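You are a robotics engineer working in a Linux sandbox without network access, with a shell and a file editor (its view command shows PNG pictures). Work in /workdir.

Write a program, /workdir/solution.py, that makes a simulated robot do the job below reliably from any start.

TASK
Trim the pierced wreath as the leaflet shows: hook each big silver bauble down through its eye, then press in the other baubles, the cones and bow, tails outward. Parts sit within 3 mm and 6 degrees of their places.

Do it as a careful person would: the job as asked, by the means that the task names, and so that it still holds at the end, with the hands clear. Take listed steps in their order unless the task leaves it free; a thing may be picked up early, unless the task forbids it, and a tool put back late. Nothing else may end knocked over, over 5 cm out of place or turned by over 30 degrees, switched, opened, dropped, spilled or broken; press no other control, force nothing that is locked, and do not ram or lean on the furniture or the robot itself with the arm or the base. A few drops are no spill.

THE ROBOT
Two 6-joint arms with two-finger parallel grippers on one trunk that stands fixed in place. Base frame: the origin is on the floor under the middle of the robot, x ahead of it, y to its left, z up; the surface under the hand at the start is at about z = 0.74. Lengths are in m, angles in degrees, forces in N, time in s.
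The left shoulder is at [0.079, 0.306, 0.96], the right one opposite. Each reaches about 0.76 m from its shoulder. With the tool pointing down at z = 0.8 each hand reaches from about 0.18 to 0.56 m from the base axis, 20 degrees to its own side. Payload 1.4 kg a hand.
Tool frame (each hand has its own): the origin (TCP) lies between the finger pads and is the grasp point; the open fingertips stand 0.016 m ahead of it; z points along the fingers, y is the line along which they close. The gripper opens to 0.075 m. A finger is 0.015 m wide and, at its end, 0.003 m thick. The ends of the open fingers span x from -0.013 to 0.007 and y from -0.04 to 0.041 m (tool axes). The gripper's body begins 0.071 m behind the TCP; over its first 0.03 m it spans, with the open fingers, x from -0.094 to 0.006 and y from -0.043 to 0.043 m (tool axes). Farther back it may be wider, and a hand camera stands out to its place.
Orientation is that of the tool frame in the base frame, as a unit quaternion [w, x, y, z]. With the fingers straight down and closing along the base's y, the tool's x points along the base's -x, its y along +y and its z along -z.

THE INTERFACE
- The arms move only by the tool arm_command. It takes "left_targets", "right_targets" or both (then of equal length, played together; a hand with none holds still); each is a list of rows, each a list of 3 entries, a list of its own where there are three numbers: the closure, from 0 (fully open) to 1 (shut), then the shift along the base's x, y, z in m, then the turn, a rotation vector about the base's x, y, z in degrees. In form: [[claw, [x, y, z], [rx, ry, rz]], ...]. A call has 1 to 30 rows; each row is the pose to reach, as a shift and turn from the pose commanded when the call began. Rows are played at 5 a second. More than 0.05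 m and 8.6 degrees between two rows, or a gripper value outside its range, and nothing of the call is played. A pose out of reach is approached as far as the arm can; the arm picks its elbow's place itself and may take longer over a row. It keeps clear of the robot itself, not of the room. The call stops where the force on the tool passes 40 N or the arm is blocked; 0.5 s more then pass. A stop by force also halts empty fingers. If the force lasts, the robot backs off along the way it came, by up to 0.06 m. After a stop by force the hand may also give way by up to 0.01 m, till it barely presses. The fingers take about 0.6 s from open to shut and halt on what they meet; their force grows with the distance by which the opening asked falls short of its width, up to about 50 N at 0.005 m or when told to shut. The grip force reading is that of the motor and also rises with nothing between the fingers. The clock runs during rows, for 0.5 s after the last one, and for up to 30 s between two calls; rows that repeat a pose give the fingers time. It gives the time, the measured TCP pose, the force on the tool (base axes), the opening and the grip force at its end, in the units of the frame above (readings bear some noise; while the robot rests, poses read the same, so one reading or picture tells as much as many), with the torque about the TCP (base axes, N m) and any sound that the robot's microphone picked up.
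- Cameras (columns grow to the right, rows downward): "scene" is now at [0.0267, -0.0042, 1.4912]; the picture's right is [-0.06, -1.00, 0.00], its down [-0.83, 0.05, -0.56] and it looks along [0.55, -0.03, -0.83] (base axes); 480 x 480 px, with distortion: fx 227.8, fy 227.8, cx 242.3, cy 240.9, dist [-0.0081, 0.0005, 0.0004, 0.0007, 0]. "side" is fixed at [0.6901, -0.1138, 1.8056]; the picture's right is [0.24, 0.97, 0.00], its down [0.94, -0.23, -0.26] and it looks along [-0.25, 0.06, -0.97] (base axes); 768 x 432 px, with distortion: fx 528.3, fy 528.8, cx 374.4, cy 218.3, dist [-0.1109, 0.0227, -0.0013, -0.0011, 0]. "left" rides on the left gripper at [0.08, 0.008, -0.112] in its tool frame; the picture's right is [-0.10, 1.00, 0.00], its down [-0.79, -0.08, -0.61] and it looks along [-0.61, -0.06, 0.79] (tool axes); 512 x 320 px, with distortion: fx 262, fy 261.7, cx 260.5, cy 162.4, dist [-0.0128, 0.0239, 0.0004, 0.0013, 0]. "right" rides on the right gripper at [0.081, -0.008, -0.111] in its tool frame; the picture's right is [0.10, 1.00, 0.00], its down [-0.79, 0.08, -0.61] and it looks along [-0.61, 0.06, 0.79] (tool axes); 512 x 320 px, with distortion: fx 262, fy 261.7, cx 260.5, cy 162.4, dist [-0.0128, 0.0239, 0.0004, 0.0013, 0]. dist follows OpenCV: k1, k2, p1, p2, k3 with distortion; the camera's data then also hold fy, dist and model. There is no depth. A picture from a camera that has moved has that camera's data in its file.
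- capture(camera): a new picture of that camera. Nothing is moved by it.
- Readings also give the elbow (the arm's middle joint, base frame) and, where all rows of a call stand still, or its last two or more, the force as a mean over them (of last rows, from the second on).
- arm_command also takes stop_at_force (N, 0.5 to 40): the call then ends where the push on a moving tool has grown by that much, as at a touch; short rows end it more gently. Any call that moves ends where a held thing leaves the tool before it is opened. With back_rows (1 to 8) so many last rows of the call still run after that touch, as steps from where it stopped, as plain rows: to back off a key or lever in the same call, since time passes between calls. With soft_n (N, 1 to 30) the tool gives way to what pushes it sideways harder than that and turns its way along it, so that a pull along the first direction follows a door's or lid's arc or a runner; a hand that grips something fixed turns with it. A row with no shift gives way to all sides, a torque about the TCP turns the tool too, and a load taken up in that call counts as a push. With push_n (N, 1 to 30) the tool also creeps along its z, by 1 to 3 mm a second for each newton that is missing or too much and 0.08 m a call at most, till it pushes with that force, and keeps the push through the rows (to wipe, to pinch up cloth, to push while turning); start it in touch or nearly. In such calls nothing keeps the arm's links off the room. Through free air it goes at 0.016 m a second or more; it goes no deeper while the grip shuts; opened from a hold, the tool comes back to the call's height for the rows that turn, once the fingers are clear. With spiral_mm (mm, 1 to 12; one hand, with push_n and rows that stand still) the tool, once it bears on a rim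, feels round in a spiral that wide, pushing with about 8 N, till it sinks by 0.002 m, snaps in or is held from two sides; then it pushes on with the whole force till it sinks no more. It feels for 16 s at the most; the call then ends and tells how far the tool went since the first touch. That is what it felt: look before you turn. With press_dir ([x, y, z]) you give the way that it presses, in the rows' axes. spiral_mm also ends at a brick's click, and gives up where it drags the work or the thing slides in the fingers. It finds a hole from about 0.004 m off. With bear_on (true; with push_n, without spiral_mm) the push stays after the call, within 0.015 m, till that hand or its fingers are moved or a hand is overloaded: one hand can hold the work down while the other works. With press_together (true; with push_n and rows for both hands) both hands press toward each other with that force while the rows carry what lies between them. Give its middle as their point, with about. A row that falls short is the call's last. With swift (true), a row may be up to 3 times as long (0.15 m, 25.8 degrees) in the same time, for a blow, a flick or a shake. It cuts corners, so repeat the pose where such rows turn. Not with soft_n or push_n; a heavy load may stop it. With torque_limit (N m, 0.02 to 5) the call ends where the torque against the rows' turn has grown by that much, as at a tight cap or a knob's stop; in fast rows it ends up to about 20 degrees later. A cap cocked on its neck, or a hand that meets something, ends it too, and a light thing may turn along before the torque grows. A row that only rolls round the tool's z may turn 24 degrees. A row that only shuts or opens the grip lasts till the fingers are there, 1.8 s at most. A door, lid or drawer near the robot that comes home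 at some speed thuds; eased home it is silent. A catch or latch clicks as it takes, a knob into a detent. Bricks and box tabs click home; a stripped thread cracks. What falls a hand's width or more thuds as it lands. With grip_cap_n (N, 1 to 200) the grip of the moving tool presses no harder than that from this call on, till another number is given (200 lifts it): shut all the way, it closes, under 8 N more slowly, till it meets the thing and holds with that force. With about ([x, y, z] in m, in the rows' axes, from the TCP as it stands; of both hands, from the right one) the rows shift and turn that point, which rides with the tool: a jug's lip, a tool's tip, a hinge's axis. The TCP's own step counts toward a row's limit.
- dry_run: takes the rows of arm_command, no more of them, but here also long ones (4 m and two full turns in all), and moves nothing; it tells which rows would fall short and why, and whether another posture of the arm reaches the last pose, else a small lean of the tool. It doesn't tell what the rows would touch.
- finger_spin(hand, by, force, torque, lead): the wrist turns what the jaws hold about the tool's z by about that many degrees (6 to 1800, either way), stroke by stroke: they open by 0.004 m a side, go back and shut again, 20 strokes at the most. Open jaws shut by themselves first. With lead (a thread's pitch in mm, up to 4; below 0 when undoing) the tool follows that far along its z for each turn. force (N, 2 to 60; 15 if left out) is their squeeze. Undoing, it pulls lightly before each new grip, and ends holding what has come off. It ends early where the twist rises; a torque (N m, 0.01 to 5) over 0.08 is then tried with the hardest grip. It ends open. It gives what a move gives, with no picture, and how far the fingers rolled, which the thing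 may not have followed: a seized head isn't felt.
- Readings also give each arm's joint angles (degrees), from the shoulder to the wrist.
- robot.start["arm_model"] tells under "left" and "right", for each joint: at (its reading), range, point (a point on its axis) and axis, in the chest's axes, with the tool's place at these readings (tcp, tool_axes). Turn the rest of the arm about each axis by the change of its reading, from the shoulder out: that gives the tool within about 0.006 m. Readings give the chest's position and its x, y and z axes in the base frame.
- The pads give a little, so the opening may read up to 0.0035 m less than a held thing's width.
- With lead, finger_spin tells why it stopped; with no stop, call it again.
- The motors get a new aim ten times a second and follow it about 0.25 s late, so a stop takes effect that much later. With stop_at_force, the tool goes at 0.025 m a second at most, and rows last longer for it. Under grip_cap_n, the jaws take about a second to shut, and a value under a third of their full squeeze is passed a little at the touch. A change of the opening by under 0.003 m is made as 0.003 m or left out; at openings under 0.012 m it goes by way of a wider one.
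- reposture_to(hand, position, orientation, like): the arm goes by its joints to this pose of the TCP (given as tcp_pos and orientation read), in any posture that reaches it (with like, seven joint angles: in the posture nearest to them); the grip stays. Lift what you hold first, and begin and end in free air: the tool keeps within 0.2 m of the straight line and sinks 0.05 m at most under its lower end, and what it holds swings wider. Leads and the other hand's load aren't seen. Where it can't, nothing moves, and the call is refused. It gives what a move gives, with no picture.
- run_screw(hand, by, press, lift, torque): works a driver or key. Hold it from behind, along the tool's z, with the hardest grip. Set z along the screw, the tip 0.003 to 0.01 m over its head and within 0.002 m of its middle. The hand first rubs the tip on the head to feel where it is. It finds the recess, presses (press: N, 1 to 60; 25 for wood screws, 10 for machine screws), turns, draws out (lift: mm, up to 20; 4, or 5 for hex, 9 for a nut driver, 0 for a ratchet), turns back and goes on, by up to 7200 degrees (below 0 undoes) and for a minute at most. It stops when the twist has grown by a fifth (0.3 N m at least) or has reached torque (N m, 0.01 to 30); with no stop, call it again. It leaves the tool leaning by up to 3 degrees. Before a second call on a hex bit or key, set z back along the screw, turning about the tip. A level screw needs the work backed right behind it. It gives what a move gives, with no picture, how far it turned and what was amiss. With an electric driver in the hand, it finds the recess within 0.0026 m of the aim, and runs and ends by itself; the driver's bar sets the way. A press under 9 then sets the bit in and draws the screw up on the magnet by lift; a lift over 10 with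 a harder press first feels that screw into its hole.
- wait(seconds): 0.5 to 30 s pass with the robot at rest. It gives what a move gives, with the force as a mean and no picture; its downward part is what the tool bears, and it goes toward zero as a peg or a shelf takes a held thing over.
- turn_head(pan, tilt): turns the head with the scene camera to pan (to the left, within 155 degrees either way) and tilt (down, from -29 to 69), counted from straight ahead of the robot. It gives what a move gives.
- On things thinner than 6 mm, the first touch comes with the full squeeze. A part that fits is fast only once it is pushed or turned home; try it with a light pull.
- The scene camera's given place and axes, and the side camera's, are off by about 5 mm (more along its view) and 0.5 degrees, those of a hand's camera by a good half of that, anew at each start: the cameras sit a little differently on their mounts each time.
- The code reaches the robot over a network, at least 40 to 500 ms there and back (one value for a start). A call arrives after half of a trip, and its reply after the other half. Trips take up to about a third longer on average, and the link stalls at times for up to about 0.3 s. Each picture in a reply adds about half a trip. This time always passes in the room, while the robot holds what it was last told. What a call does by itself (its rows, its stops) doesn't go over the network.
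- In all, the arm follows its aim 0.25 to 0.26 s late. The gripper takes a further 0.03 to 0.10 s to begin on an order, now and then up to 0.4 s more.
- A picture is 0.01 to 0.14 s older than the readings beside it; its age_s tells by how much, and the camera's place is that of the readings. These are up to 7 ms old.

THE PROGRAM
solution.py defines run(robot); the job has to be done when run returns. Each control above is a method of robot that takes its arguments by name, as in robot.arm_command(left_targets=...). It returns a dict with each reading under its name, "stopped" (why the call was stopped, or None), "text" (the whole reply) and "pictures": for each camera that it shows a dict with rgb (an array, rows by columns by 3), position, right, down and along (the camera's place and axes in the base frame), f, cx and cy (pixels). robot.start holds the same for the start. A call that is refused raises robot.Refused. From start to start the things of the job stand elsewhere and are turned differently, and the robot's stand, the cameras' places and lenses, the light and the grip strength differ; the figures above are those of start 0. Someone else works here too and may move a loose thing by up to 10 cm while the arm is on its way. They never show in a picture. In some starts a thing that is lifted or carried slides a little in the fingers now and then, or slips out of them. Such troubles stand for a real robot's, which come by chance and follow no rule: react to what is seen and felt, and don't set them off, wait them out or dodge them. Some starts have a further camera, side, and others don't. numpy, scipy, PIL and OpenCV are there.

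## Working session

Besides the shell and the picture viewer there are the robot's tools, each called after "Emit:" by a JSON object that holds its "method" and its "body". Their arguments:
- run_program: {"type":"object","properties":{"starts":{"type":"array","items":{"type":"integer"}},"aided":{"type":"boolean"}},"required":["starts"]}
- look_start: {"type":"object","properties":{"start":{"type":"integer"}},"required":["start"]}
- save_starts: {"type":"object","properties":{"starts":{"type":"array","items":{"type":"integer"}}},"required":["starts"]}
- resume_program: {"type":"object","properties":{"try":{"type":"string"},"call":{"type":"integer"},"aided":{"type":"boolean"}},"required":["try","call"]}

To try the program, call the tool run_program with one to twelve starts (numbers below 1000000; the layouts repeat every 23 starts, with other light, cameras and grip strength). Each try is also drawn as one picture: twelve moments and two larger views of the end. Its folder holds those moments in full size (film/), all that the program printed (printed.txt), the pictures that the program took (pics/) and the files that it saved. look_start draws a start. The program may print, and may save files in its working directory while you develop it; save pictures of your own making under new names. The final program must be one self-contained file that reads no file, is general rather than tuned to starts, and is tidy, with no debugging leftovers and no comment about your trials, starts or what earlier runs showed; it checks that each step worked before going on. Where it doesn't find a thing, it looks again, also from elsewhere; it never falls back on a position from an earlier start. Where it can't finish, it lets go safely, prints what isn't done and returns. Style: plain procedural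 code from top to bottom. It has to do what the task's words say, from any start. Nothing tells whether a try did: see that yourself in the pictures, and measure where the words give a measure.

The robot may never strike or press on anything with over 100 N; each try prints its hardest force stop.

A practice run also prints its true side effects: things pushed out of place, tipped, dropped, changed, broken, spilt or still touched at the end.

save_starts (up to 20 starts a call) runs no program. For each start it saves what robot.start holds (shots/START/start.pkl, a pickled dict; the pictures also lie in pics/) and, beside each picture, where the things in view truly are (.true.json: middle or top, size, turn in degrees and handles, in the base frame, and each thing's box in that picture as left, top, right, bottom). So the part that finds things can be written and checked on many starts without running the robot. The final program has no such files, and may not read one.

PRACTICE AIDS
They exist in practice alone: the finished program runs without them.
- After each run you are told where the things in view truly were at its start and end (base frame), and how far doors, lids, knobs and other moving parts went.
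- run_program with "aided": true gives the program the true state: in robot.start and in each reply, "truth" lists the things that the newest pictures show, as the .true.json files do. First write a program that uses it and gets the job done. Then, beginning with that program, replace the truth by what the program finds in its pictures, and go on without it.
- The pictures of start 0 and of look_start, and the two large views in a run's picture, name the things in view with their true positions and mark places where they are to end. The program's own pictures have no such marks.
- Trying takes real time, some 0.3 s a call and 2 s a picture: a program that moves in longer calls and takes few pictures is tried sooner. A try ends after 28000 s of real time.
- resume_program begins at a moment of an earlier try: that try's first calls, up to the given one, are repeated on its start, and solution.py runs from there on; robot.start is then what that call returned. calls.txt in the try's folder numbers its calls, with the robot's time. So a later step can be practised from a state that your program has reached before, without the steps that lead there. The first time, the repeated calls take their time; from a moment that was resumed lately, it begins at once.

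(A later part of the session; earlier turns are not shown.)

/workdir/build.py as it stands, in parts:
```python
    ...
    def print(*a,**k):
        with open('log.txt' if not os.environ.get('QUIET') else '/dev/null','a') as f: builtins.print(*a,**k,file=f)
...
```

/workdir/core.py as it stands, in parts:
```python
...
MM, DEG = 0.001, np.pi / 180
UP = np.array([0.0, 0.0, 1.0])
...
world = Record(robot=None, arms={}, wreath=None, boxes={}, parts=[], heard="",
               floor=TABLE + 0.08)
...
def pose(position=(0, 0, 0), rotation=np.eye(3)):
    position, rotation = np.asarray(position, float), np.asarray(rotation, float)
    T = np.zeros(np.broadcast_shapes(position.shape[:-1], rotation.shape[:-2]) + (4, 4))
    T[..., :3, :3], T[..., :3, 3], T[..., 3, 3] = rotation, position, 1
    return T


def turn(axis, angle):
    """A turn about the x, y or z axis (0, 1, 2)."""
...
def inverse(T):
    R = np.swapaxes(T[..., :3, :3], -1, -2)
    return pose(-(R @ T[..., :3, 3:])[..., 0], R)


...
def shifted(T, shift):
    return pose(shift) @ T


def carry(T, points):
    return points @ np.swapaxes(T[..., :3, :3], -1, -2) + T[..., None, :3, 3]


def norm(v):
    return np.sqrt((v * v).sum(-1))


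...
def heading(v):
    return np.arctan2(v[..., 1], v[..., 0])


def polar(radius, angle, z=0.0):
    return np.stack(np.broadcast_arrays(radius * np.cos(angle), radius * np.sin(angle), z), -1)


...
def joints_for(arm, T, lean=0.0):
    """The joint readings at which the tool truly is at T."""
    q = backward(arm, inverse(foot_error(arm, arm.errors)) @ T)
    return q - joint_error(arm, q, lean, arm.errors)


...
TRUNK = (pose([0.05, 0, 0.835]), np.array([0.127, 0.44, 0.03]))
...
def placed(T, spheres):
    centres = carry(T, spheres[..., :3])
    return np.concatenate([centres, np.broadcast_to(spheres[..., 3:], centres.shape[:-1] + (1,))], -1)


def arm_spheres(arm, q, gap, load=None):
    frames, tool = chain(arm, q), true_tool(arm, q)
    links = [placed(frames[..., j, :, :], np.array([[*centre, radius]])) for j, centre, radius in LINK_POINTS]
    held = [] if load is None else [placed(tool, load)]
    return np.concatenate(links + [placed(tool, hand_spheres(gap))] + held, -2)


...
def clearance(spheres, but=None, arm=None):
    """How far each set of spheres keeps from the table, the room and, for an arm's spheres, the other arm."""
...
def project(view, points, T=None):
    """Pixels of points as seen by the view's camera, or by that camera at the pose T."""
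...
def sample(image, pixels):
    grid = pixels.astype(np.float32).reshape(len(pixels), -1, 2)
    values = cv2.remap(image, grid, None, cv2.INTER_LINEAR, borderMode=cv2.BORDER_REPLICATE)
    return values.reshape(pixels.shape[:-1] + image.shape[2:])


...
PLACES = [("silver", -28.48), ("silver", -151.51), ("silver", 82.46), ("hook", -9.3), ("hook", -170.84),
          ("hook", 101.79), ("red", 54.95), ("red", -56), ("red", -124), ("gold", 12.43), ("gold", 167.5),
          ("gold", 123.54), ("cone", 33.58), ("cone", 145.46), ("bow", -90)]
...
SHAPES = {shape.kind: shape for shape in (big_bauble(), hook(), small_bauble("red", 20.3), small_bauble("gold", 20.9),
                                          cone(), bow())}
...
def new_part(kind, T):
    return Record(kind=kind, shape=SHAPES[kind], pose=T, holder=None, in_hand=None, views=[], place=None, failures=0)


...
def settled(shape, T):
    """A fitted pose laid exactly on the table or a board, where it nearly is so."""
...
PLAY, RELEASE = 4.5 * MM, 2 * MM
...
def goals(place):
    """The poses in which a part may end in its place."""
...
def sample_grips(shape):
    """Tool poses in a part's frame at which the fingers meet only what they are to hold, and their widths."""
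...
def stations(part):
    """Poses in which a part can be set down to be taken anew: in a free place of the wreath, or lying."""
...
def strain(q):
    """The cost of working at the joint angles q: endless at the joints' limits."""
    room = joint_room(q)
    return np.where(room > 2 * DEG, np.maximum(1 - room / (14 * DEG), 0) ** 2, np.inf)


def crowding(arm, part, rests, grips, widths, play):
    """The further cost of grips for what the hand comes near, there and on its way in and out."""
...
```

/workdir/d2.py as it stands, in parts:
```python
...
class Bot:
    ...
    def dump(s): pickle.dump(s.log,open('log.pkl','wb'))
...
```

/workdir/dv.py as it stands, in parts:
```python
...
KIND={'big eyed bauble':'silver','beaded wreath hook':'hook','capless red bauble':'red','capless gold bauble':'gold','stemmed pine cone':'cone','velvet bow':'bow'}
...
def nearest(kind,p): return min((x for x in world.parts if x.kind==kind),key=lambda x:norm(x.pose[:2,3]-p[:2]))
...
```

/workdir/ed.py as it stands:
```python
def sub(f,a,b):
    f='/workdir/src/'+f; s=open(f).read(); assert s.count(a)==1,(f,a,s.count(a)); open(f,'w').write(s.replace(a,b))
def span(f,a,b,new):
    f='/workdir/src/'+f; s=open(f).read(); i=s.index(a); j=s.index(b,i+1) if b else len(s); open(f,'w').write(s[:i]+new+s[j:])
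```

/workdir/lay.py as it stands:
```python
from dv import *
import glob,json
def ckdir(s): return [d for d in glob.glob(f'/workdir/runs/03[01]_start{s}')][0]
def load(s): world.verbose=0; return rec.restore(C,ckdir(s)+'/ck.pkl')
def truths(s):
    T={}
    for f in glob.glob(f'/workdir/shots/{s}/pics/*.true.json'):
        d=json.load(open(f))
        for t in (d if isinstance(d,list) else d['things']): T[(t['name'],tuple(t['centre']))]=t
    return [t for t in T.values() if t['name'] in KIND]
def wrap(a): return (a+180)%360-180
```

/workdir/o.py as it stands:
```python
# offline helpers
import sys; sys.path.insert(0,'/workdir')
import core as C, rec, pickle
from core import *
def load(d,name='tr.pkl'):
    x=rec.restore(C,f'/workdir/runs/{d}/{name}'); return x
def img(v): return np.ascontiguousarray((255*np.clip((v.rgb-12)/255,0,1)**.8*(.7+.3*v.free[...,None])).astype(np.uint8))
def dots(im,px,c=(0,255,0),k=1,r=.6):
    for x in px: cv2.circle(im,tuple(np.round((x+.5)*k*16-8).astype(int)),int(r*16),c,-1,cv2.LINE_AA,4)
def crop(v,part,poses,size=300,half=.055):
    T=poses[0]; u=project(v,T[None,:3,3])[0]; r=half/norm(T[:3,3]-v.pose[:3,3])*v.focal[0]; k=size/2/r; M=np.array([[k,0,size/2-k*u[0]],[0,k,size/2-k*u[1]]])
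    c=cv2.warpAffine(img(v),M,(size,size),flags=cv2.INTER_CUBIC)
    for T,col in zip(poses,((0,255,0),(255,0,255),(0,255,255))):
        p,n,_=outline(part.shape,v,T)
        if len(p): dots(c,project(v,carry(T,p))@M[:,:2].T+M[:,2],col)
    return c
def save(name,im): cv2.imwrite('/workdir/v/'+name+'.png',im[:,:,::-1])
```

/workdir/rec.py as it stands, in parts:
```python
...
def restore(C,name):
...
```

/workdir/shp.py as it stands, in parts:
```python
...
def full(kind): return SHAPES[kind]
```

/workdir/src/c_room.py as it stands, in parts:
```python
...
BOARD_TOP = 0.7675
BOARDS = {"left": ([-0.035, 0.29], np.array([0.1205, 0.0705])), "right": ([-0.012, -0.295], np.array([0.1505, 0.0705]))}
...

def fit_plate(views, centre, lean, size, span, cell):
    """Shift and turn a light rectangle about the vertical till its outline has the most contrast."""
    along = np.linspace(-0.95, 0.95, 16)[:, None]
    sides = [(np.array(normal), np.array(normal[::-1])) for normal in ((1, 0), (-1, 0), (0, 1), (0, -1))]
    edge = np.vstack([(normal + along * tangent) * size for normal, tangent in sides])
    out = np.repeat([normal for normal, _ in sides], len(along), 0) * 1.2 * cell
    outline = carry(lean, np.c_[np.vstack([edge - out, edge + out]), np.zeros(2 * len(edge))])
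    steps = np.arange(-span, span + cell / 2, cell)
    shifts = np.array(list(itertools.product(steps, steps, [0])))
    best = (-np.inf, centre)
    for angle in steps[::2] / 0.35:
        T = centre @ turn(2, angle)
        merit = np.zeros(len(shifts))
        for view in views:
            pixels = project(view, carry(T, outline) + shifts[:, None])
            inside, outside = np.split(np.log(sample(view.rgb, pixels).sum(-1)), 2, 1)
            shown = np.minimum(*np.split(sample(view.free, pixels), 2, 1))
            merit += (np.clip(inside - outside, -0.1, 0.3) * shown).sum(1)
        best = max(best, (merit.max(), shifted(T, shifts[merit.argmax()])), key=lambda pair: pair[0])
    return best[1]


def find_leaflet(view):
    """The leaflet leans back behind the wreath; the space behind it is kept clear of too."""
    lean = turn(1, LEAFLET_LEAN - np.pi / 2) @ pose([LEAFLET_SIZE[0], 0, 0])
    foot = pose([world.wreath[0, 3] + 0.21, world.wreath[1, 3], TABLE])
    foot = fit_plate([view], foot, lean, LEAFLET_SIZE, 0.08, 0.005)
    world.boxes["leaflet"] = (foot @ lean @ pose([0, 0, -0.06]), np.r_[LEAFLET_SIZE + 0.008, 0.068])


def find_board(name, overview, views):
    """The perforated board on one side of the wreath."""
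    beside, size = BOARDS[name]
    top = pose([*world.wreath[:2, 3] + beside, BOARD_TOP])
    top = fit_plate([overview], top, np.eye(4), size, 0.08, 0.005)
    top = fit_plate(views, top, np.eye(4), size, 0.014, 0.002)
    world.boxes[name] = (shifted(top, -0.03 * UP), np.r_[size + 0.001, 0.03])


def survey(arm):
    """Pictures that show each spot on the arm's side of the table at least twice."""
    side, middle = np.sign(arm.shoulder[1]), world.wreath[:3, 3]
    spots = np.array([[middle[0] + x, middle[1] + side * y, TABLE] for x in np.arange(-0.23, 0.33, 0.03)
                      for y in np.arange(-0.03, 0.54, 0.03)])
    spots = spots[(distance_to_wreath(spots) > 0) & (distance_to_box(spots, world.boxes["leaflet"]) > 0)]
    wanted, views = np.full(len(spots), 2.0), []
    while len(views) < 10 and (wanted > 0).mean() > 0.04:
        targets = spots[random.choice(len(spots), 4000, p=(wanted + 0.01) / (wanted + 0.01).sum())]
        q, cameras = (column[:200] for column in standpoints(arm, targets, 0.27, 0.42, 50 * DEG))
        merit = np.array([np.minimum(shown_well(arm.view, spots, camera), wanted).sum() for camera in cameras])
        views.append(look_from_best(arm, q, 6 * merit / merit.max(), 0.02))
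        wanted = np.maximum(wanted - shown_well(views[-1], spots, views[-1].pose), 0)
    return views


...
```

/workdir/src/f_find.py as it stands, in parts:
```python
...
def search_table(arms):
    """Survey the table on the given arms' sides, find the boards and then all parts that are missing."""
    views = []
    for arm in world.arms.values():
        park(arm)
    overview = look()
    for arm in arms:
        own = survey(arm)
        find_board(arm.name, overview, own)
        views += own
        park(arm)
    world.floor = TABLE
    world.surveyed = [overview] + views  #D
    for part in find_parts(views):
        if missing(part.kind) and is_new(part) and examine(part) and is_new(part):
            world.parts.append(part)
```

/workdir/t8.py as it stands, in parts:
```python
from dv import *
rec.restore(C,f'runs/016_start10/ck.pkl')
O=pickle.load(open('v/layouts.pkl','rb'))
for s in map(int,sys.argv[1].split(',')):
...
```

View /workdir/v/a.png

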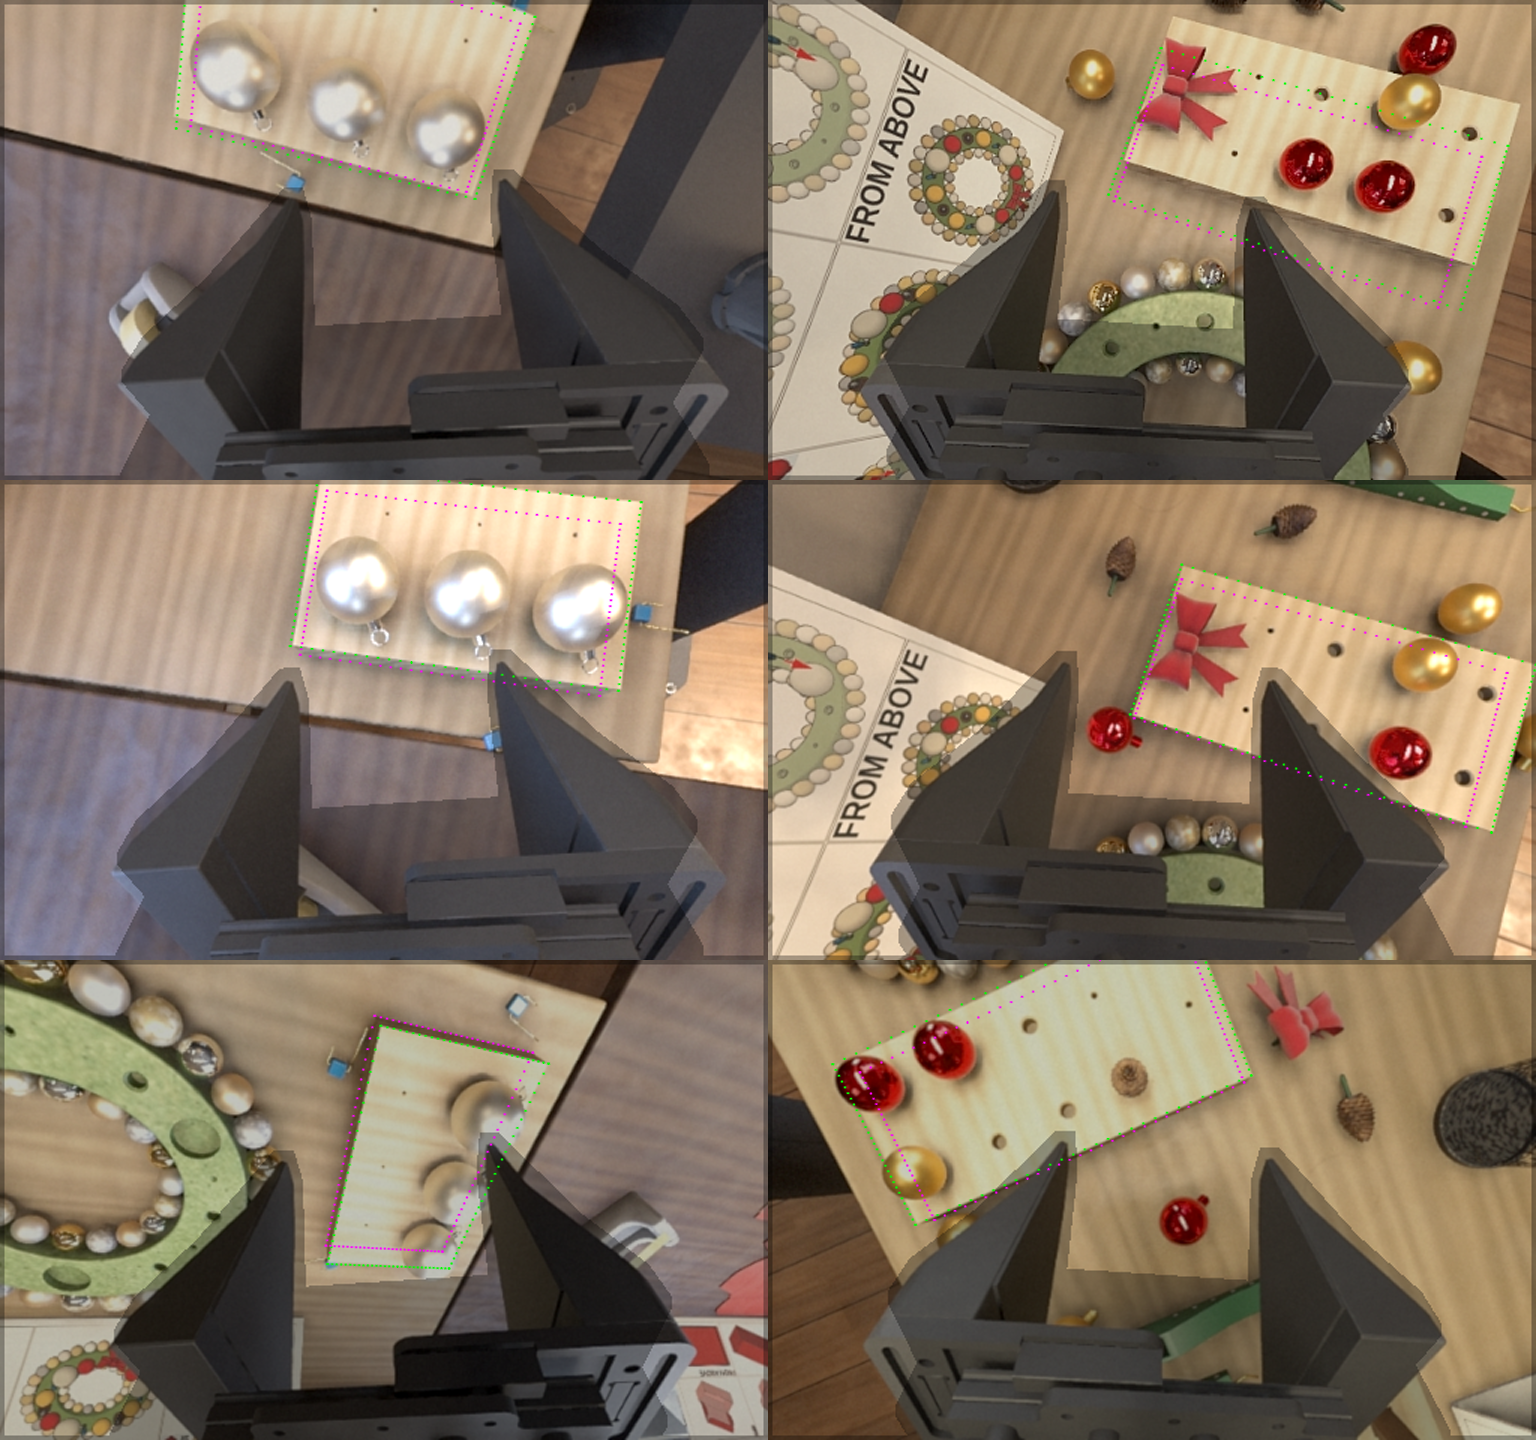

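```bash
cd /workdir && python3 - <<'E'
from ed import *
span('c_room.py',"def fit_plate(","def find_leaflet",'''def fit_plate(views, centre, lean, size, span, cell):
    """Shift and turn a light rectangle about the vertical till its outline has the most contrast."""
    along = np.linspace(-0.95, 0.95, 16 if span > 0.02 else 40)[:, None]
    sides = [(np.array(normal), np.array(normal[::-1])) for normal in ((1, 0), (-1, 0), (0, 1), (0, -1))]
    edge = np.vstack([(normal + along * tangent) * size for normal, tangent in sides])
    out = np.repeat([normal for normal, _ in sides], len(along), 0) * (cell + 0.5 * MM)
    outline = carry(lean, np.c_[np.vstack([edge - out, edge + out]), np.zeros(2 * len(edge))])
    steps = np.arange(-span, span + cell / 2, cell)
    shifts = np.array(list(itertools.product(steps, steps, [0])))
    lights = [np.dstack([np.log(view.rgb.sum(-1)), view.free]) for view in views]
    best = (-np.inf, centre)
    for angle in steps[::2] / 0.35:
        T = centre @ turn(2, angle)
        merit = -(norm(shifts) + abs(angle) * 0.1) / span
        for view, light in zip(views, lights):
            inside, outside = np.split(sample(light, project(view, carry(T, outline) + shifts[:, None])), 2, 1)
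            shown = np.minimum(inside[..., 1], outside[..., 1]) > 0.99
            merit += (np.clip(inside[..., 0] - outside[..., 0], -0.1, 0.3) * shown).sum(1)
        best = max(best, (merit.max(), shifted(T, shifts[merit.argmax()])), key=lambda pair: pair[0])
    return best[1]


''')
span('c_room.py',"def find_board(","def survey",'''def find_board(name, views, searches=((0.08, 0.005), (0.012, 0.002), (0.004, 0.001))):
    """Find the perforated board on one side of the wreath, in ever finer searches."""
    beside, size = BOARDS[name]
    top = shifted(world.boxes[name][0], 0.03 * UP) if name in world.boxes else pose([*world.wreath[:2, 3] + beside, BOARD_TOP])
    for span, cell in searches:
        top = fit_plate(views, top, np.eye(4), size, span, cell)
    world.boxes[name] = (shifted(top, -0.03 * UP), np.r_[size + 0.0005, 0.03])


''')
sub('f_find.py',"find_board(arm.name, overview, own)","find_board(arm.name, [overview] + own)")
E
python3 build.py
cat > t17.py <<'E'
from lay import *
B={}
for s in range(23):
    S=load(s); old=dict(world.boxes); t0=time.time(); out=''
    for name in('left','right'):
        del world.boxes[name]; find_board(name,[S[0]]+[v for v in S if v.arm and v.arm.name==name])
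        T=world.boxes[name][0]; out+=' %s d %s yaw %.1f'%(name,(T-old[name][0])[:2,3]*1e3,heading(T[:3,0])/DEG)
        loc=np.array([carry(inverse(T),p.pose[None,:3,3])[0] for p in world.parts if (p.kind=='silver')==(name=='left') and p.kind in('silver','red','gold') and p.pose[2,3]>.78]).reshape(-1,3)
        if name=='left': out+=' %s'%(loc.mean(0)[:2]*1e3)
        elif len(loc): out+=' %s'%(np.c_[(loc[:,0]+.119+.031)%.062-.031,loc[:,1]-np.sign(loc[:,1])*.036].mean(0)*1e3)
    print(s,out,'%.1f'%(time.time()-t0)); B[s]=dict(world.boxes)
pickle.dump(B,open('v/boards.pkl','wb'))
E
python3 t17.py
```

```text
0  left d [-1.  0.] yaw -1.6 [-0.68 24.89] right d [-0.  0.] yaw -3.3 [-1.56 -0.9 ] 4.1
1  left d [ 0. -1.] yaw 1.0 [-0.73 25.84] right d [ 0. -1.] yaw 0.0 [-1.64  0.34] 4.3
2  left d [ 0. -1.] yaw 0.3 [-0.05 25.53] right d [0. 1.] yaw 0.3 [-0.38  0.15] 4.1
3  left d [ 0. -1.] yaw 0.0 [-0.37 25.5 ] right d [1. 0.] yaw 0.0 [-1.52  0.73] 2.7
4  left d [0. 1.] yaw -1.6 [-0.54 24.75] right d [-1.  0.] yaw 0.3 [-0.35  0.18] 2.4
5  left d [-1.  1.] yaw 0.0 [-0.19 24.36] right d [-1.  1.] yaw 0.0 [-0.88 -0.32] 4.4
6  left d [-1.  0.] yaw -0.7 [ 0.06 24.42] right d [0. 0.] yaw 0.0 [-0.79  0.23] 4.2
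7  left d [ 0. -1.] yaw -1.3 [ 0.28 25.13] right d [1. 5.] yaw 0.0 [-2.   -0.51] 4.6
8  left d [0. 1.] yaw -0.3 [-0.11 24.38] right d [-0.  0.] yaw -1.0 [-2.07 -0.66] 3.8
9  left d [0. 1.] yaw 7.5 [-0.21 23.59] right d [1. 0.] yaw 0.0 [-1.52 -0.36] 4.2
10  left d [ 0. -4.] yaw 0.0 [ 0.15 24.93] right d [ -2. -35.] yaw 0.0 [-0.36  0.98] 4.0
11  left d [1. 0.] yaw 1.6 [-0.41 24.37] right d [ 0. -1.] yaw 0.0 [-1.04  0.34] 4.1
12  left d [ 0. 33.] yaw 0.0 [-0.35 24.24] right d [-1.  1.] yaw 3.9 [-0.73  0.23] 3.6
13  left d [ 0. -1.] yaw -0.3 [ 0.   26.41] right d [ 0. -1.] yaw 0.0 [-1.62  0.7 ] 4.4
14  left d [ 0. -1.] yaw -4.3 [-0.11 24.82] right d [1. 1.] yaw 0.0 [-1.37 -0.07] 4.3
15  left d [0. 0.] yaw -2.0 [ 0.2  24.33] right d [0. 1.] yaw 0.3 [-1.85  0.94] 3.7
16  left d [ 0. -1.] yaw 0.0 [-0.1  25.58] right d [ 0. -1.] yaw 0.3 [-1.49  0.24] 4.1
17  left d [ 0. -1.] yaw 0.0 [-0.31 25.91] right d [1. 0.] yaw 2.0 [-1.1  -0.51] 3.5
18  left d [-12.  -1.] yaw -0.7 [-0.14 24.9 ] right d [-27.   0.] yaw 1.6 [-1.81  0.67] 3.6
19  left d [1. 0.] yaw 0.0 [-0.44 25.82] right d [0. 0.] yaw -0.3 [-0.87  0.43] 3.5
20  left d [1. 0.] yaw 5.9 [-0.39 24.47] right d [0. 0.] yaw 0.0 [-2.06  0.72] 3.0
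21  left d [0. 1.] yaw 0.0 [-0.7  23.87] right d [0. 1.] yaw -0.7 [-1.31  0.17] 2.5
22  left d [0. 4.] yaw 0.3 [ 0.26 24.54] right d [1. 0.] yaw 0.3 [-1.12 -0.17] 2.7
```

```bash
cd /workdir && cat > t9.py <<'E'
from lay import *
B=pickle.load(open('v/boards.pkl','rb')); out={}
for s in range(23):
    S=load(s); world.boxes=B[s]; L=[]; TT=truths(s)
    d=np.median([nearest(KIND[t['name']],np.array(t['centre'])).pose[:2,3]-t['centre'][:2] for t in TT if KIND[t['name']] in('red','gold') and t['tilt']==0],0)
    sil=[nearest('silver',np.array(t['centre'])) for t in TT if KIND[t['name']]=='silver']; ts=[t for t in TT if KIND[t['name']]=='silver']
    dl=np.mean([p.pose[:2,3]-(np.array(t['centre'])-.0096*np.cos(24*DEG)*polar(1,(t['yaw']-90)*DEG))[:2] for p,t in zip(sil,ts)],0)
    for t in TT:
        k=KIND[t['name']]; c=np.array(t['centre'])+np.r_[dl if k in('silver','hook') else d,0]; p=nearest(k,c); R=(turn(2,t['yaw']*DEG)@turn(0,t['tilt']*DEG))
        if k=='hook':
            F=[pose(c)@R@turn(2,np.pi)@pose([0,0,.0154]),pose(c)@R@turn(0,np.pi)@turn(2,np.pi)@pose([0,0,.0154])]
            T=min(F,key=lambda T:norm(T[:3,3]-p.pose[:3,3])) if norm(p.pose[:3,3]-c)<.03 else F[0]
            if t['tilt']==90: T[2,3]=.744
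        elif k=='silver': T=pose(p.pose[:3,3])@turn(2,(t['yaw']-90)*DEG)
        elif k=='bow': T=settled(p.shape,p.pose)
        else: T=pose(c)@R@pose([0,0,.0052])
        L.append((k,T))
    out[s]=(L,world.wreath,world.boxes,{n:a.errors for n,a in world.arms.items()}); print(s,d*1e3,dl*1e3,end=';')
pickle.dump(out,open('v/layouts.pkl','wb'))
E
python3 t9.py; cat > t15.py <<'E'
from dv import *
rec.restore(C,f'runs/016_start10/ck.pkl')
O=pickle.load(open('v/layouts.pkl','rb'))
k=420; ims=[]
col=dict(silver=(150,150,150),hook=(255,0,0),red=(0,0,255),gold=(0,180,230),cone=(20,60,110),bow=(160,0,200))
def px(p): return (np.c_[(0.62-p[:,1])*k,(0.8-p[:,0])*k]*16).astype(np.int32)
for s in sorted(O):
    L,W,B,E=O[s]; im=np.full((int(.66*k),int(1.2*k),3),255,np.uint8)
    for T,h in [TRUNK]+list(B.values()):
        c=carry(T,np.array([[-1,-1,0],[-1,1,0],[1,1,0],[1,-1,0]])*h); cv2.polylines(im,[px(c)],True,(90,90,90),1,cv2.LINE_AA,4)
    for r in (.0595,.1675): cv2.circle(im,tuple(px(W[None,:3,3])[0]),int(r*k*16),(0,160,0),1,cv2.LINE_AA,4)
    cv2.circle(im,tuple(px(carry(W,polar(.112,-90*DEG)[None]))[0]),40,(160,0,200),1,cv2.LINE_AA,4)
    for y in (.3,-.3):
        for r in (.49,.67): cv2.circle(im,tuple(px(np.array([[.06,y,0]]))[0]),int(r*k*16),(225,225,225),1,cv2.LINE_AA,4)
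    for kind,T in L:
        S=placed(T,SHAPES[kind].spheres)
        for c,r in zip(px(S),S[:,3]): cv2.circle(im,tuple(c),int(max(r*k,.7)*16),col[kind],-1,cv2.LINE_AA,4)
    cv2.putText(im,str(s),(5,20),0,.7,(0,0,0),2); ims.append(im)
ims.append(ims[0]*0+255)
for n in range(2): cv2.imwrite(f'v/lay{n}.png',np.vstack([np.hstack(ims[n*12+i*3:n*12+i*3+3]) for i in range(4)]))
E
python3 t15.py
```

```text
0 [0.13 2.5 ] [-1.47  5.73];1 [ 0.03 -2.33] [0.85 0.26];2 [-0.62 -2.78] [-0.74 -0.57];3 [ 0.99 -1.11] [-0.38  1.17];4 [2.11 3.1 ] [-2.7   4.42];5 [-2.1  -2.57] [-0.93 -1.37];6 [0.93 0.83] [-0.47  5.6 ];7 [-0.52 -0.65] [0.08 1.65];8 [-2.21 -3.1 ] [ 1.37 -1.09];9 [-1.76 -0.89] [-3.39  1.65];10 [-1.02 -4.8 ] [ 1.57 -1.25];11 [-0.54 -1.95] [3.12 0.25];12 [-0.19  2.16] [-3.66  3.82];13 [ 1.48 -1.89] [0.73 1.34];14 [1.35 2.08] [-1.86  4.06];15 [1.85 1.6 ] [0.69 4.31];16 [-2.45 -5.31] [-2.59 -0.76];17 [0.87 1.45] [-1.42  3.44];18 [-3.   -2.73] [-0.4  -3.14];19 [ 0.41 -0.11] [0.06 2.13];20 [3.66 0.67] [0.88 4.31];21 [-1.36 -1.76] [-1.61  0.79];22 [-0.1   0.26] [-3.17  1.64];
```

View /workdir/v/lay0.png

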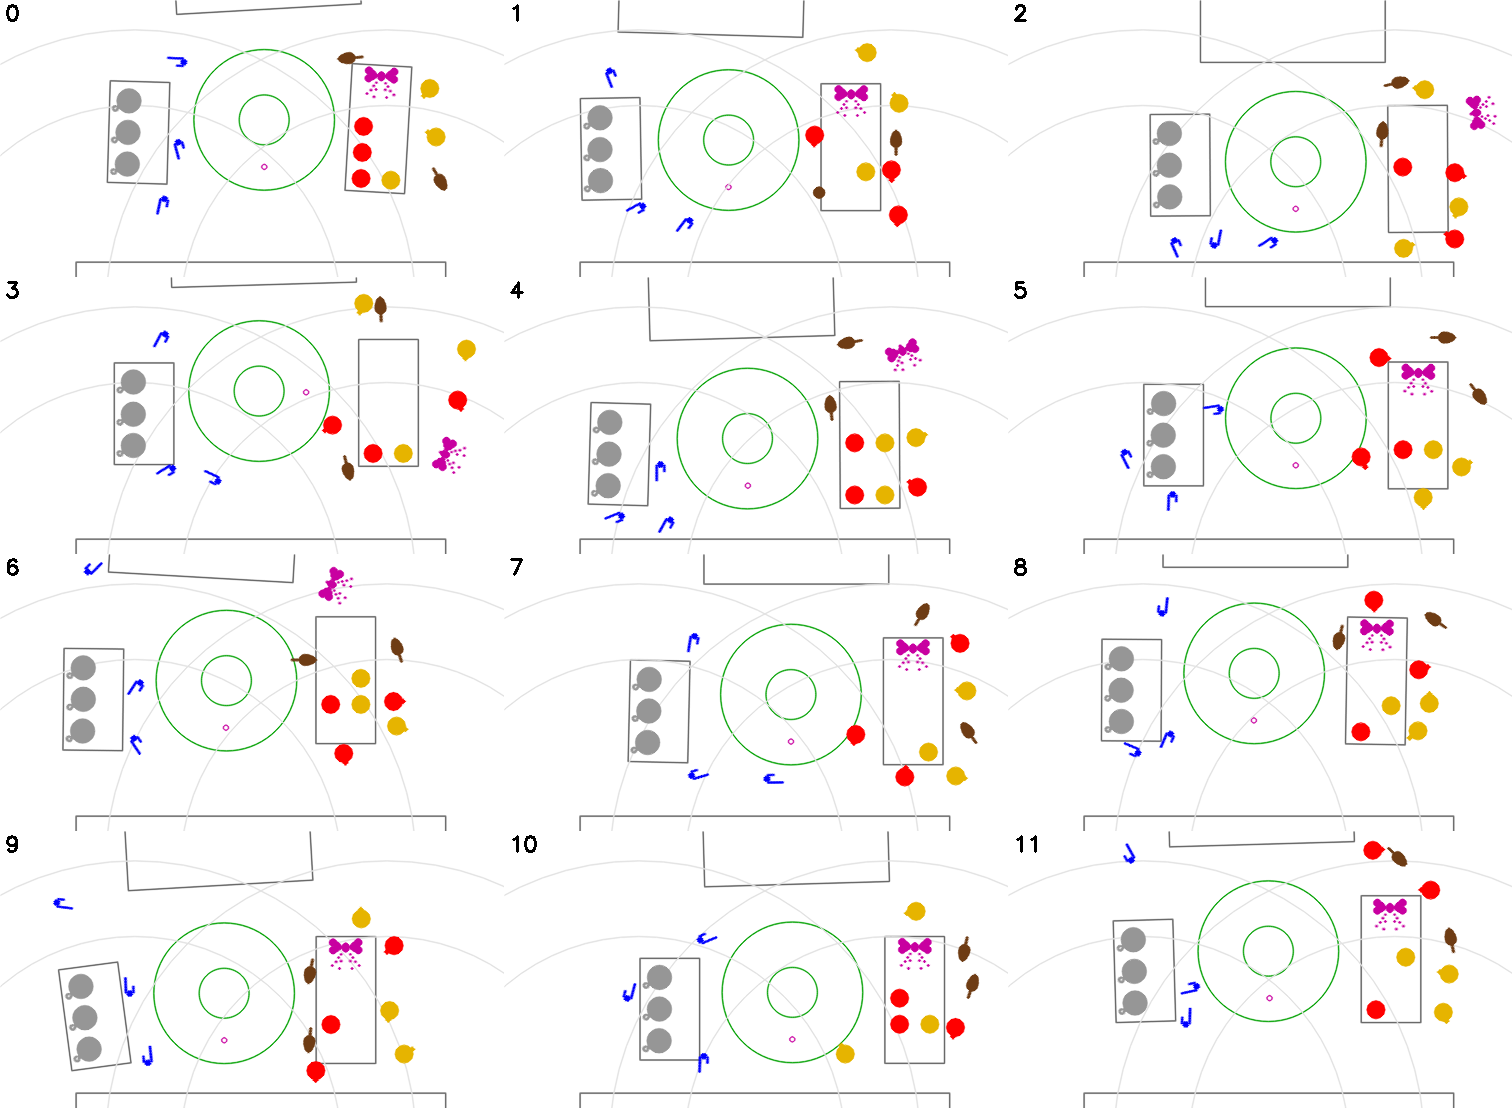

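View /workdir/v/lay1.png

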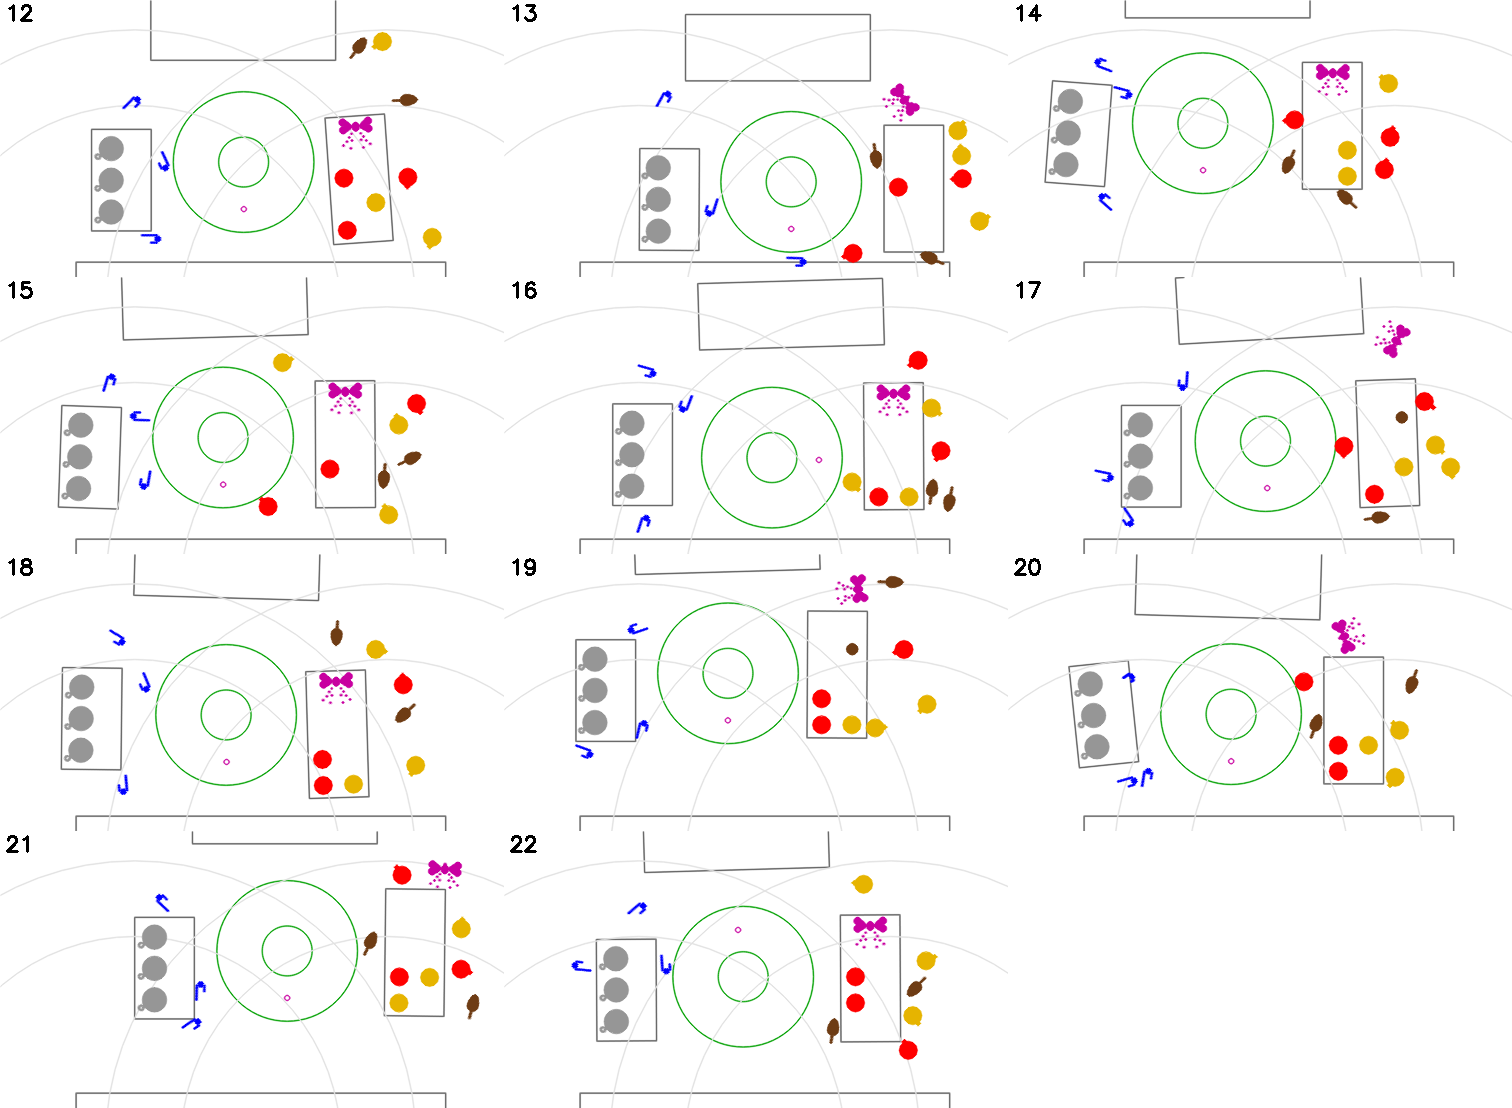

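```bash
cd /workdir && cat > t18.py <<'E'
from dv import *
rec.restore(C,f'runs/016_start10/ck.pkl')
O=pickle.load(open('v/layouts.pkl','rb'))
def layout(s,upto):
    L,world.wreath,world.boxes,E=O[s]; world.parts=[new_part(*x) for x in L]
    for place,(kind,ang) in enumerate(PLACES[:upto]):
        p=[p for p in world.parts if p.kind==kind and p.place is None][0]; p.place=place; p.pose=goals(place)[0]
if __name__=='__main__':
  for s in (10,0,3):
    layout(s,3); p=[p for p in world.parts if p.kind=='hook'][0]
    R=stations(p); G,W=sample_grips(p.shape); G=G[W>.015]; W=W[W>.015]
    ang=np.arctan2(-G[:,2,2],np.abs(G[:,1,2]))/DEG   # tilt toward the legs when lying
    cam=np.sign(-G[:,2,0]*0+G[:,2,0])  # camera on the bead's side
    for name,sel in (('up',R[:,2,2]>.9),('lying table',(R[:,2,2]<.1)&(R[:,2,3]<.76)),('lying board',(R[:,2,2]<.1)&(R[:,2,3]>.76))):
        Q=R[sel][:120]
        for arm in world.arms.values():
            r,g=np.indices((len(Q),len(G))).reshape(2,-1); T=Q[r]@G[g]; ok=(T[:,2,2]<-.3)&np.isfinite(strain(joints_for(arm,T))); r,g=r[ok],g[ok]
            c=crowding(arm,p,Q[r],G[g],W[g],np.full(len(g),PLAY)); f=np.isfinite(c)
            for sg in (1,-1):
                m=cam[g]==sg
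                print(s,name,len(Q),arm.name,sg,'reach',np.histogram(ang[g][m],np.arange(20,75,5))[0],'free',np.histogram(ang[g][m&f],np.arange(20,75,5))[0])
E
python3 t18.py
```

```text
10 up 108 left 1 reach [ 7 34 24 26 69 31 32 51 72 19] free [ 0  0  0  0  0  0  4 18 24  7]
10 up 108 left -1 reach [  0 178  91  45 181 184 179  80 121  42] free [  0   0   0   0   0  30 129  54  86  32]
10 up 108 right 1 reach [ 19  62  44  54 139  60  66 109 170  45] free [ 0  0  0  0  0  0 12 42 69 18]
10 up 108 right -1 reach [  0 189  99  51 212 217 222 116 176  61] free [  0   0   0   0   0  36 168  92 142  51]
10 lying table 120 left 1 reach [28 60  0  0 31 31  0 30 85 27] free [23 44  0  0  1  0  0  0  0  0]
10 lying table 120 left -1 reach [ 0 25  0  0 60 38 30  0 33  8] free [0 0 0 0 0 0 0 0 0 0]
10 lying table 120 right 1 reach [ 66 127   0   0  60  58   0  51 150  46] free [53 80  0  0  0  0  0  0  0  0]
10 lying table 120 right -1 reach [ 0 36  0  0 93 61 55  0 61 16] free [0 0 0 0 0 0 0 0 0 0]
10 lying board 120 left 1 reach [30 67 18 18 63 36 19 44 83 20] free [0 0 0 0 0 0 0 0 0 0]
10 lying board 120 left -1 reach [ 0 65 22 10 81 62 54 14 41 11] free [ 0  0 11  0  0  0  0  0  0  0]
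10 lying board 120 right 1 reach [ 27  61  15  16  68  44  15  50 107  31] free [0 0 0 0 0 0 0 0 0 0]
10 lying board 120 right -1 reach [ 0 54 14  7 93 65 54  4 63 16] free [0 0 4 1 0 0 0 0 0 0]
0 up 108 left 1 reach [18 24  0 43 38 10 64 33 47 11] free [ 0  0  0  0  0  4 33 19 21  5]
0 up 108 left -1 reach [ 41  40 201   0  39 108 132  33 127 120] free [  0   0   0   0   0   0 123  30 122 106]
0 up 108 right 1 reach [24 24  0 56 46 12 79 41 60 16] free [ 0  0  0  0  0  4 29 23 33  9]
0 up 108 right -1 reach [ 44  42 213   0  42 123 150  35 136 133] free [  0   0   0   0   0   0 134  34 134 125]
0 lying table 120 left 1 reach [45  0  0 94 94 47 93 45 86  0] free [41  0  0 71 49 15 13  0  0  0]
0 lying table 120 left -1 reach [  0  31 113   0   0  32  40  13  13  24] free [ 0  5 13  0  0  0  0  0  0  0]
0 lying table 120 right 1 reach [ 45   0   0 100 100  50 100  50 101   0] free [38  0  0 64 43 14 14  0  0  0]
0 lying table 120 right -1 reach [  0  35 133   0   0  48  67  21  20  33] free [ 0  6 18  0  0  0  0  0  0  0]
0 lying board 120 left 1 reach [40  0  0 72 72 35 71 36 74  1] free [0 0 0 0 0 0 0 0 0 0]
0 lying board 120 left -1 reach [ 0 17 58  0  0 26 31 10 10 19] free [ 0  0 48  0  0  0  0  0  0  0]
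0 lying board 120 right 1 reach [42  3  0 74 74 37 80 40 83  1] free [0 0 0 0 0 0 0 0 0 0]
0 lying board 120 right -1 reach [ 0 19 76  0  0 30 45 13 12 22] free [ 0  0 15  0  0  0  0  0  0  0]
3 up 108 left 1 reach [ 6 18  7  8 23 16 17 37 32  0] free [ 0  0  0  0  0  2  7 23 18  0]
3 up 108 left -1 reach [285 123  40  81 157 110  70  80  42  22] free [ 0  0  0  0  0  0 60 64 42 22]
3 up 108 right 1 reach [ 6 25  9 10 30 24 23 48 40  0] free [ 0  0  0  0  0  4  4 21 15  0]
3 up 108 right -1 reach [292 125  42  82 157 112  70 108  74  37] free [  0   0   0   0   0   0  64 104  69  33]
3 lying table 120 left 1 reach [23 51  0 26 27 51 26 26  0  0] free [22 49  0 20 10 19  0  0  0  0]
3 lying table 120 left -1 reach [90 47 12 11 10 11 11  9  8  0] free [0 0 0 0 0 0 0 0 0 0]
3 lying table 120 right 1 reach [32 82  0 46 48 92 46 46  0  0] free [27 67  0 32 11 16  0  0  0  0]
3 lying table 120 right -1 reach [132  74  21  20  19  15  14  13  11   0] free [30 15  0  0  0  0  0  0  0  0]
3 lying board 120 left 1 reach [16 26  0 13 13 27 14 14  0  0] free [0 0 0 0 0 0 0 0 0 0]
3 lying board 120 left -1 reach [51 23  7  7  7  5  4  3  3  0] free [0 0 1 1 1 0 0 0 0 0]
3 lying board 120 right 1 reach [ 60 118   0  58  58 114  57  57   0   0] free [0 0 0 0 0 0 0 0 0 0]
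3 lying board 120 right -1 reach [140  81  27  26  24  22  22  19  19   0] free [0 0 9 6 2 0 0 0 0 0]
```

```bash
cd /workdir && ls runs/030_start11/film runs/030_start11/pics | tr '\n' ' ' | cut -c1-1500; cat > t19.py <<'E'
from lay import *
from o import img,dots,save
S=load(11)
p=nearest('cone',np.array([.74,-.3,0]))
ims=[]
for v in [v for v in S if v.arm and v.arm.name=='right'][-3:]+p.views:
    a=v.arm; sp=arm_spheres(a,v.q,.075); print(v.q/DEG,v.tool[:3,3],'room',clearance(sp[None]),'low',(sp[:,2]-sp[:,3]).min()); im=img(v)
    for o in world.parts: dots(im,project(v,o.pose[None,:3,3]),r=2)
    ims.append(im)
save('a',np.vstack([np.hstack(ims[:3]),np.hstack(ims[3:6])]))
E
python3 t19.py
```

```text
runs/030_start11/film: 00_0s.png 01_12s.png 02_40s.png 03_60s.png 04_85s.png 05_106s.png 06_143s.png 07_177s.png 08_215s.png 09_264s.png 10_328s.png 11_351s.png  runs/030_start11/pics: 000_left.json 000_left.png 000_right.json 000_right.png 000_scene.json 000_scene.png 000_side.json 000_side.png 005_scene.json 005_scene.png 007_scene.json 007_scene.png 012_left.json 012_left.png 019_left.json 019_left.png 023_left.json 023_left.png 026_left.json 026_left.png 028_left.json 028_left.png 032_left.json 032_left.png 036_left.json 036_left.png 040_left.json 040_left.png 043_left.json 043_left.png 046_left.json 046_left.png 049_left.json 049_left.png 058_right.json 058_right.png 061_right.json 061_right.png 063_right.json 063_right.png 067_right.json 067_right.png 072_right.json 072_right.png 075_right.json 075_right.png 077_right.json 077_right.png 080_right.json 080_right.png 082_right.json 082_right.png 086_right.json 086_right.png 088_right.json 088_right.png 091_right.json 091_right.png 097_left.json 097_left.png 099_scene.json 099_scene.png 103_left.json 103_left.png 106_left.json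 106_left.png 108_left.json 108_left.png 110_left.json 110_left.png 113_left.json 113_left.png 116_left.json 116_left.png 119_left.json 119_left.png 123_left.json 123_left.png 125_left.json 125_left.png 128_left.json 128_left.png 132_right.json 132_right.png 135_right.json 135_right.png 137_right.json 137_right.png 139_right.json 139_right.png 142_right.json 142_right.png 145_right.json 145_right.png 
[ 35.63 -30.8  149.33  23.6   -8.97 111.89] [ 0.33 -0.2   0.94] room [0.05] low 0.9028802545693777
[-12.21  51.57  36.19  73.7    5.39  58.88] [ 0.56 -0.43  0.95] room [0.05] low 0.9271728621026533
[ 16.76  50.93  55.98  75.47  32.62 -84.37] [ 0.47 -0.05  0.92] room [0.05] low 0.8962540938032795
[  1.93  62.25  62.27   7.41 -25.17 -78.88] [ 0.73 -0.32  0.82] room [0.02] low 0.776219902852511
[ 12.65  77.19  37.16  20.97 -26.41  89.21] [ 0.74 -0.27  0.82] room [0.02] low 0.7744703052176821
[-11.11  67.63  47.17  29.75  16.1  -78.88] [ 0.7  -0.34  0.82] room [0.02] low 0.7828295547752674
```

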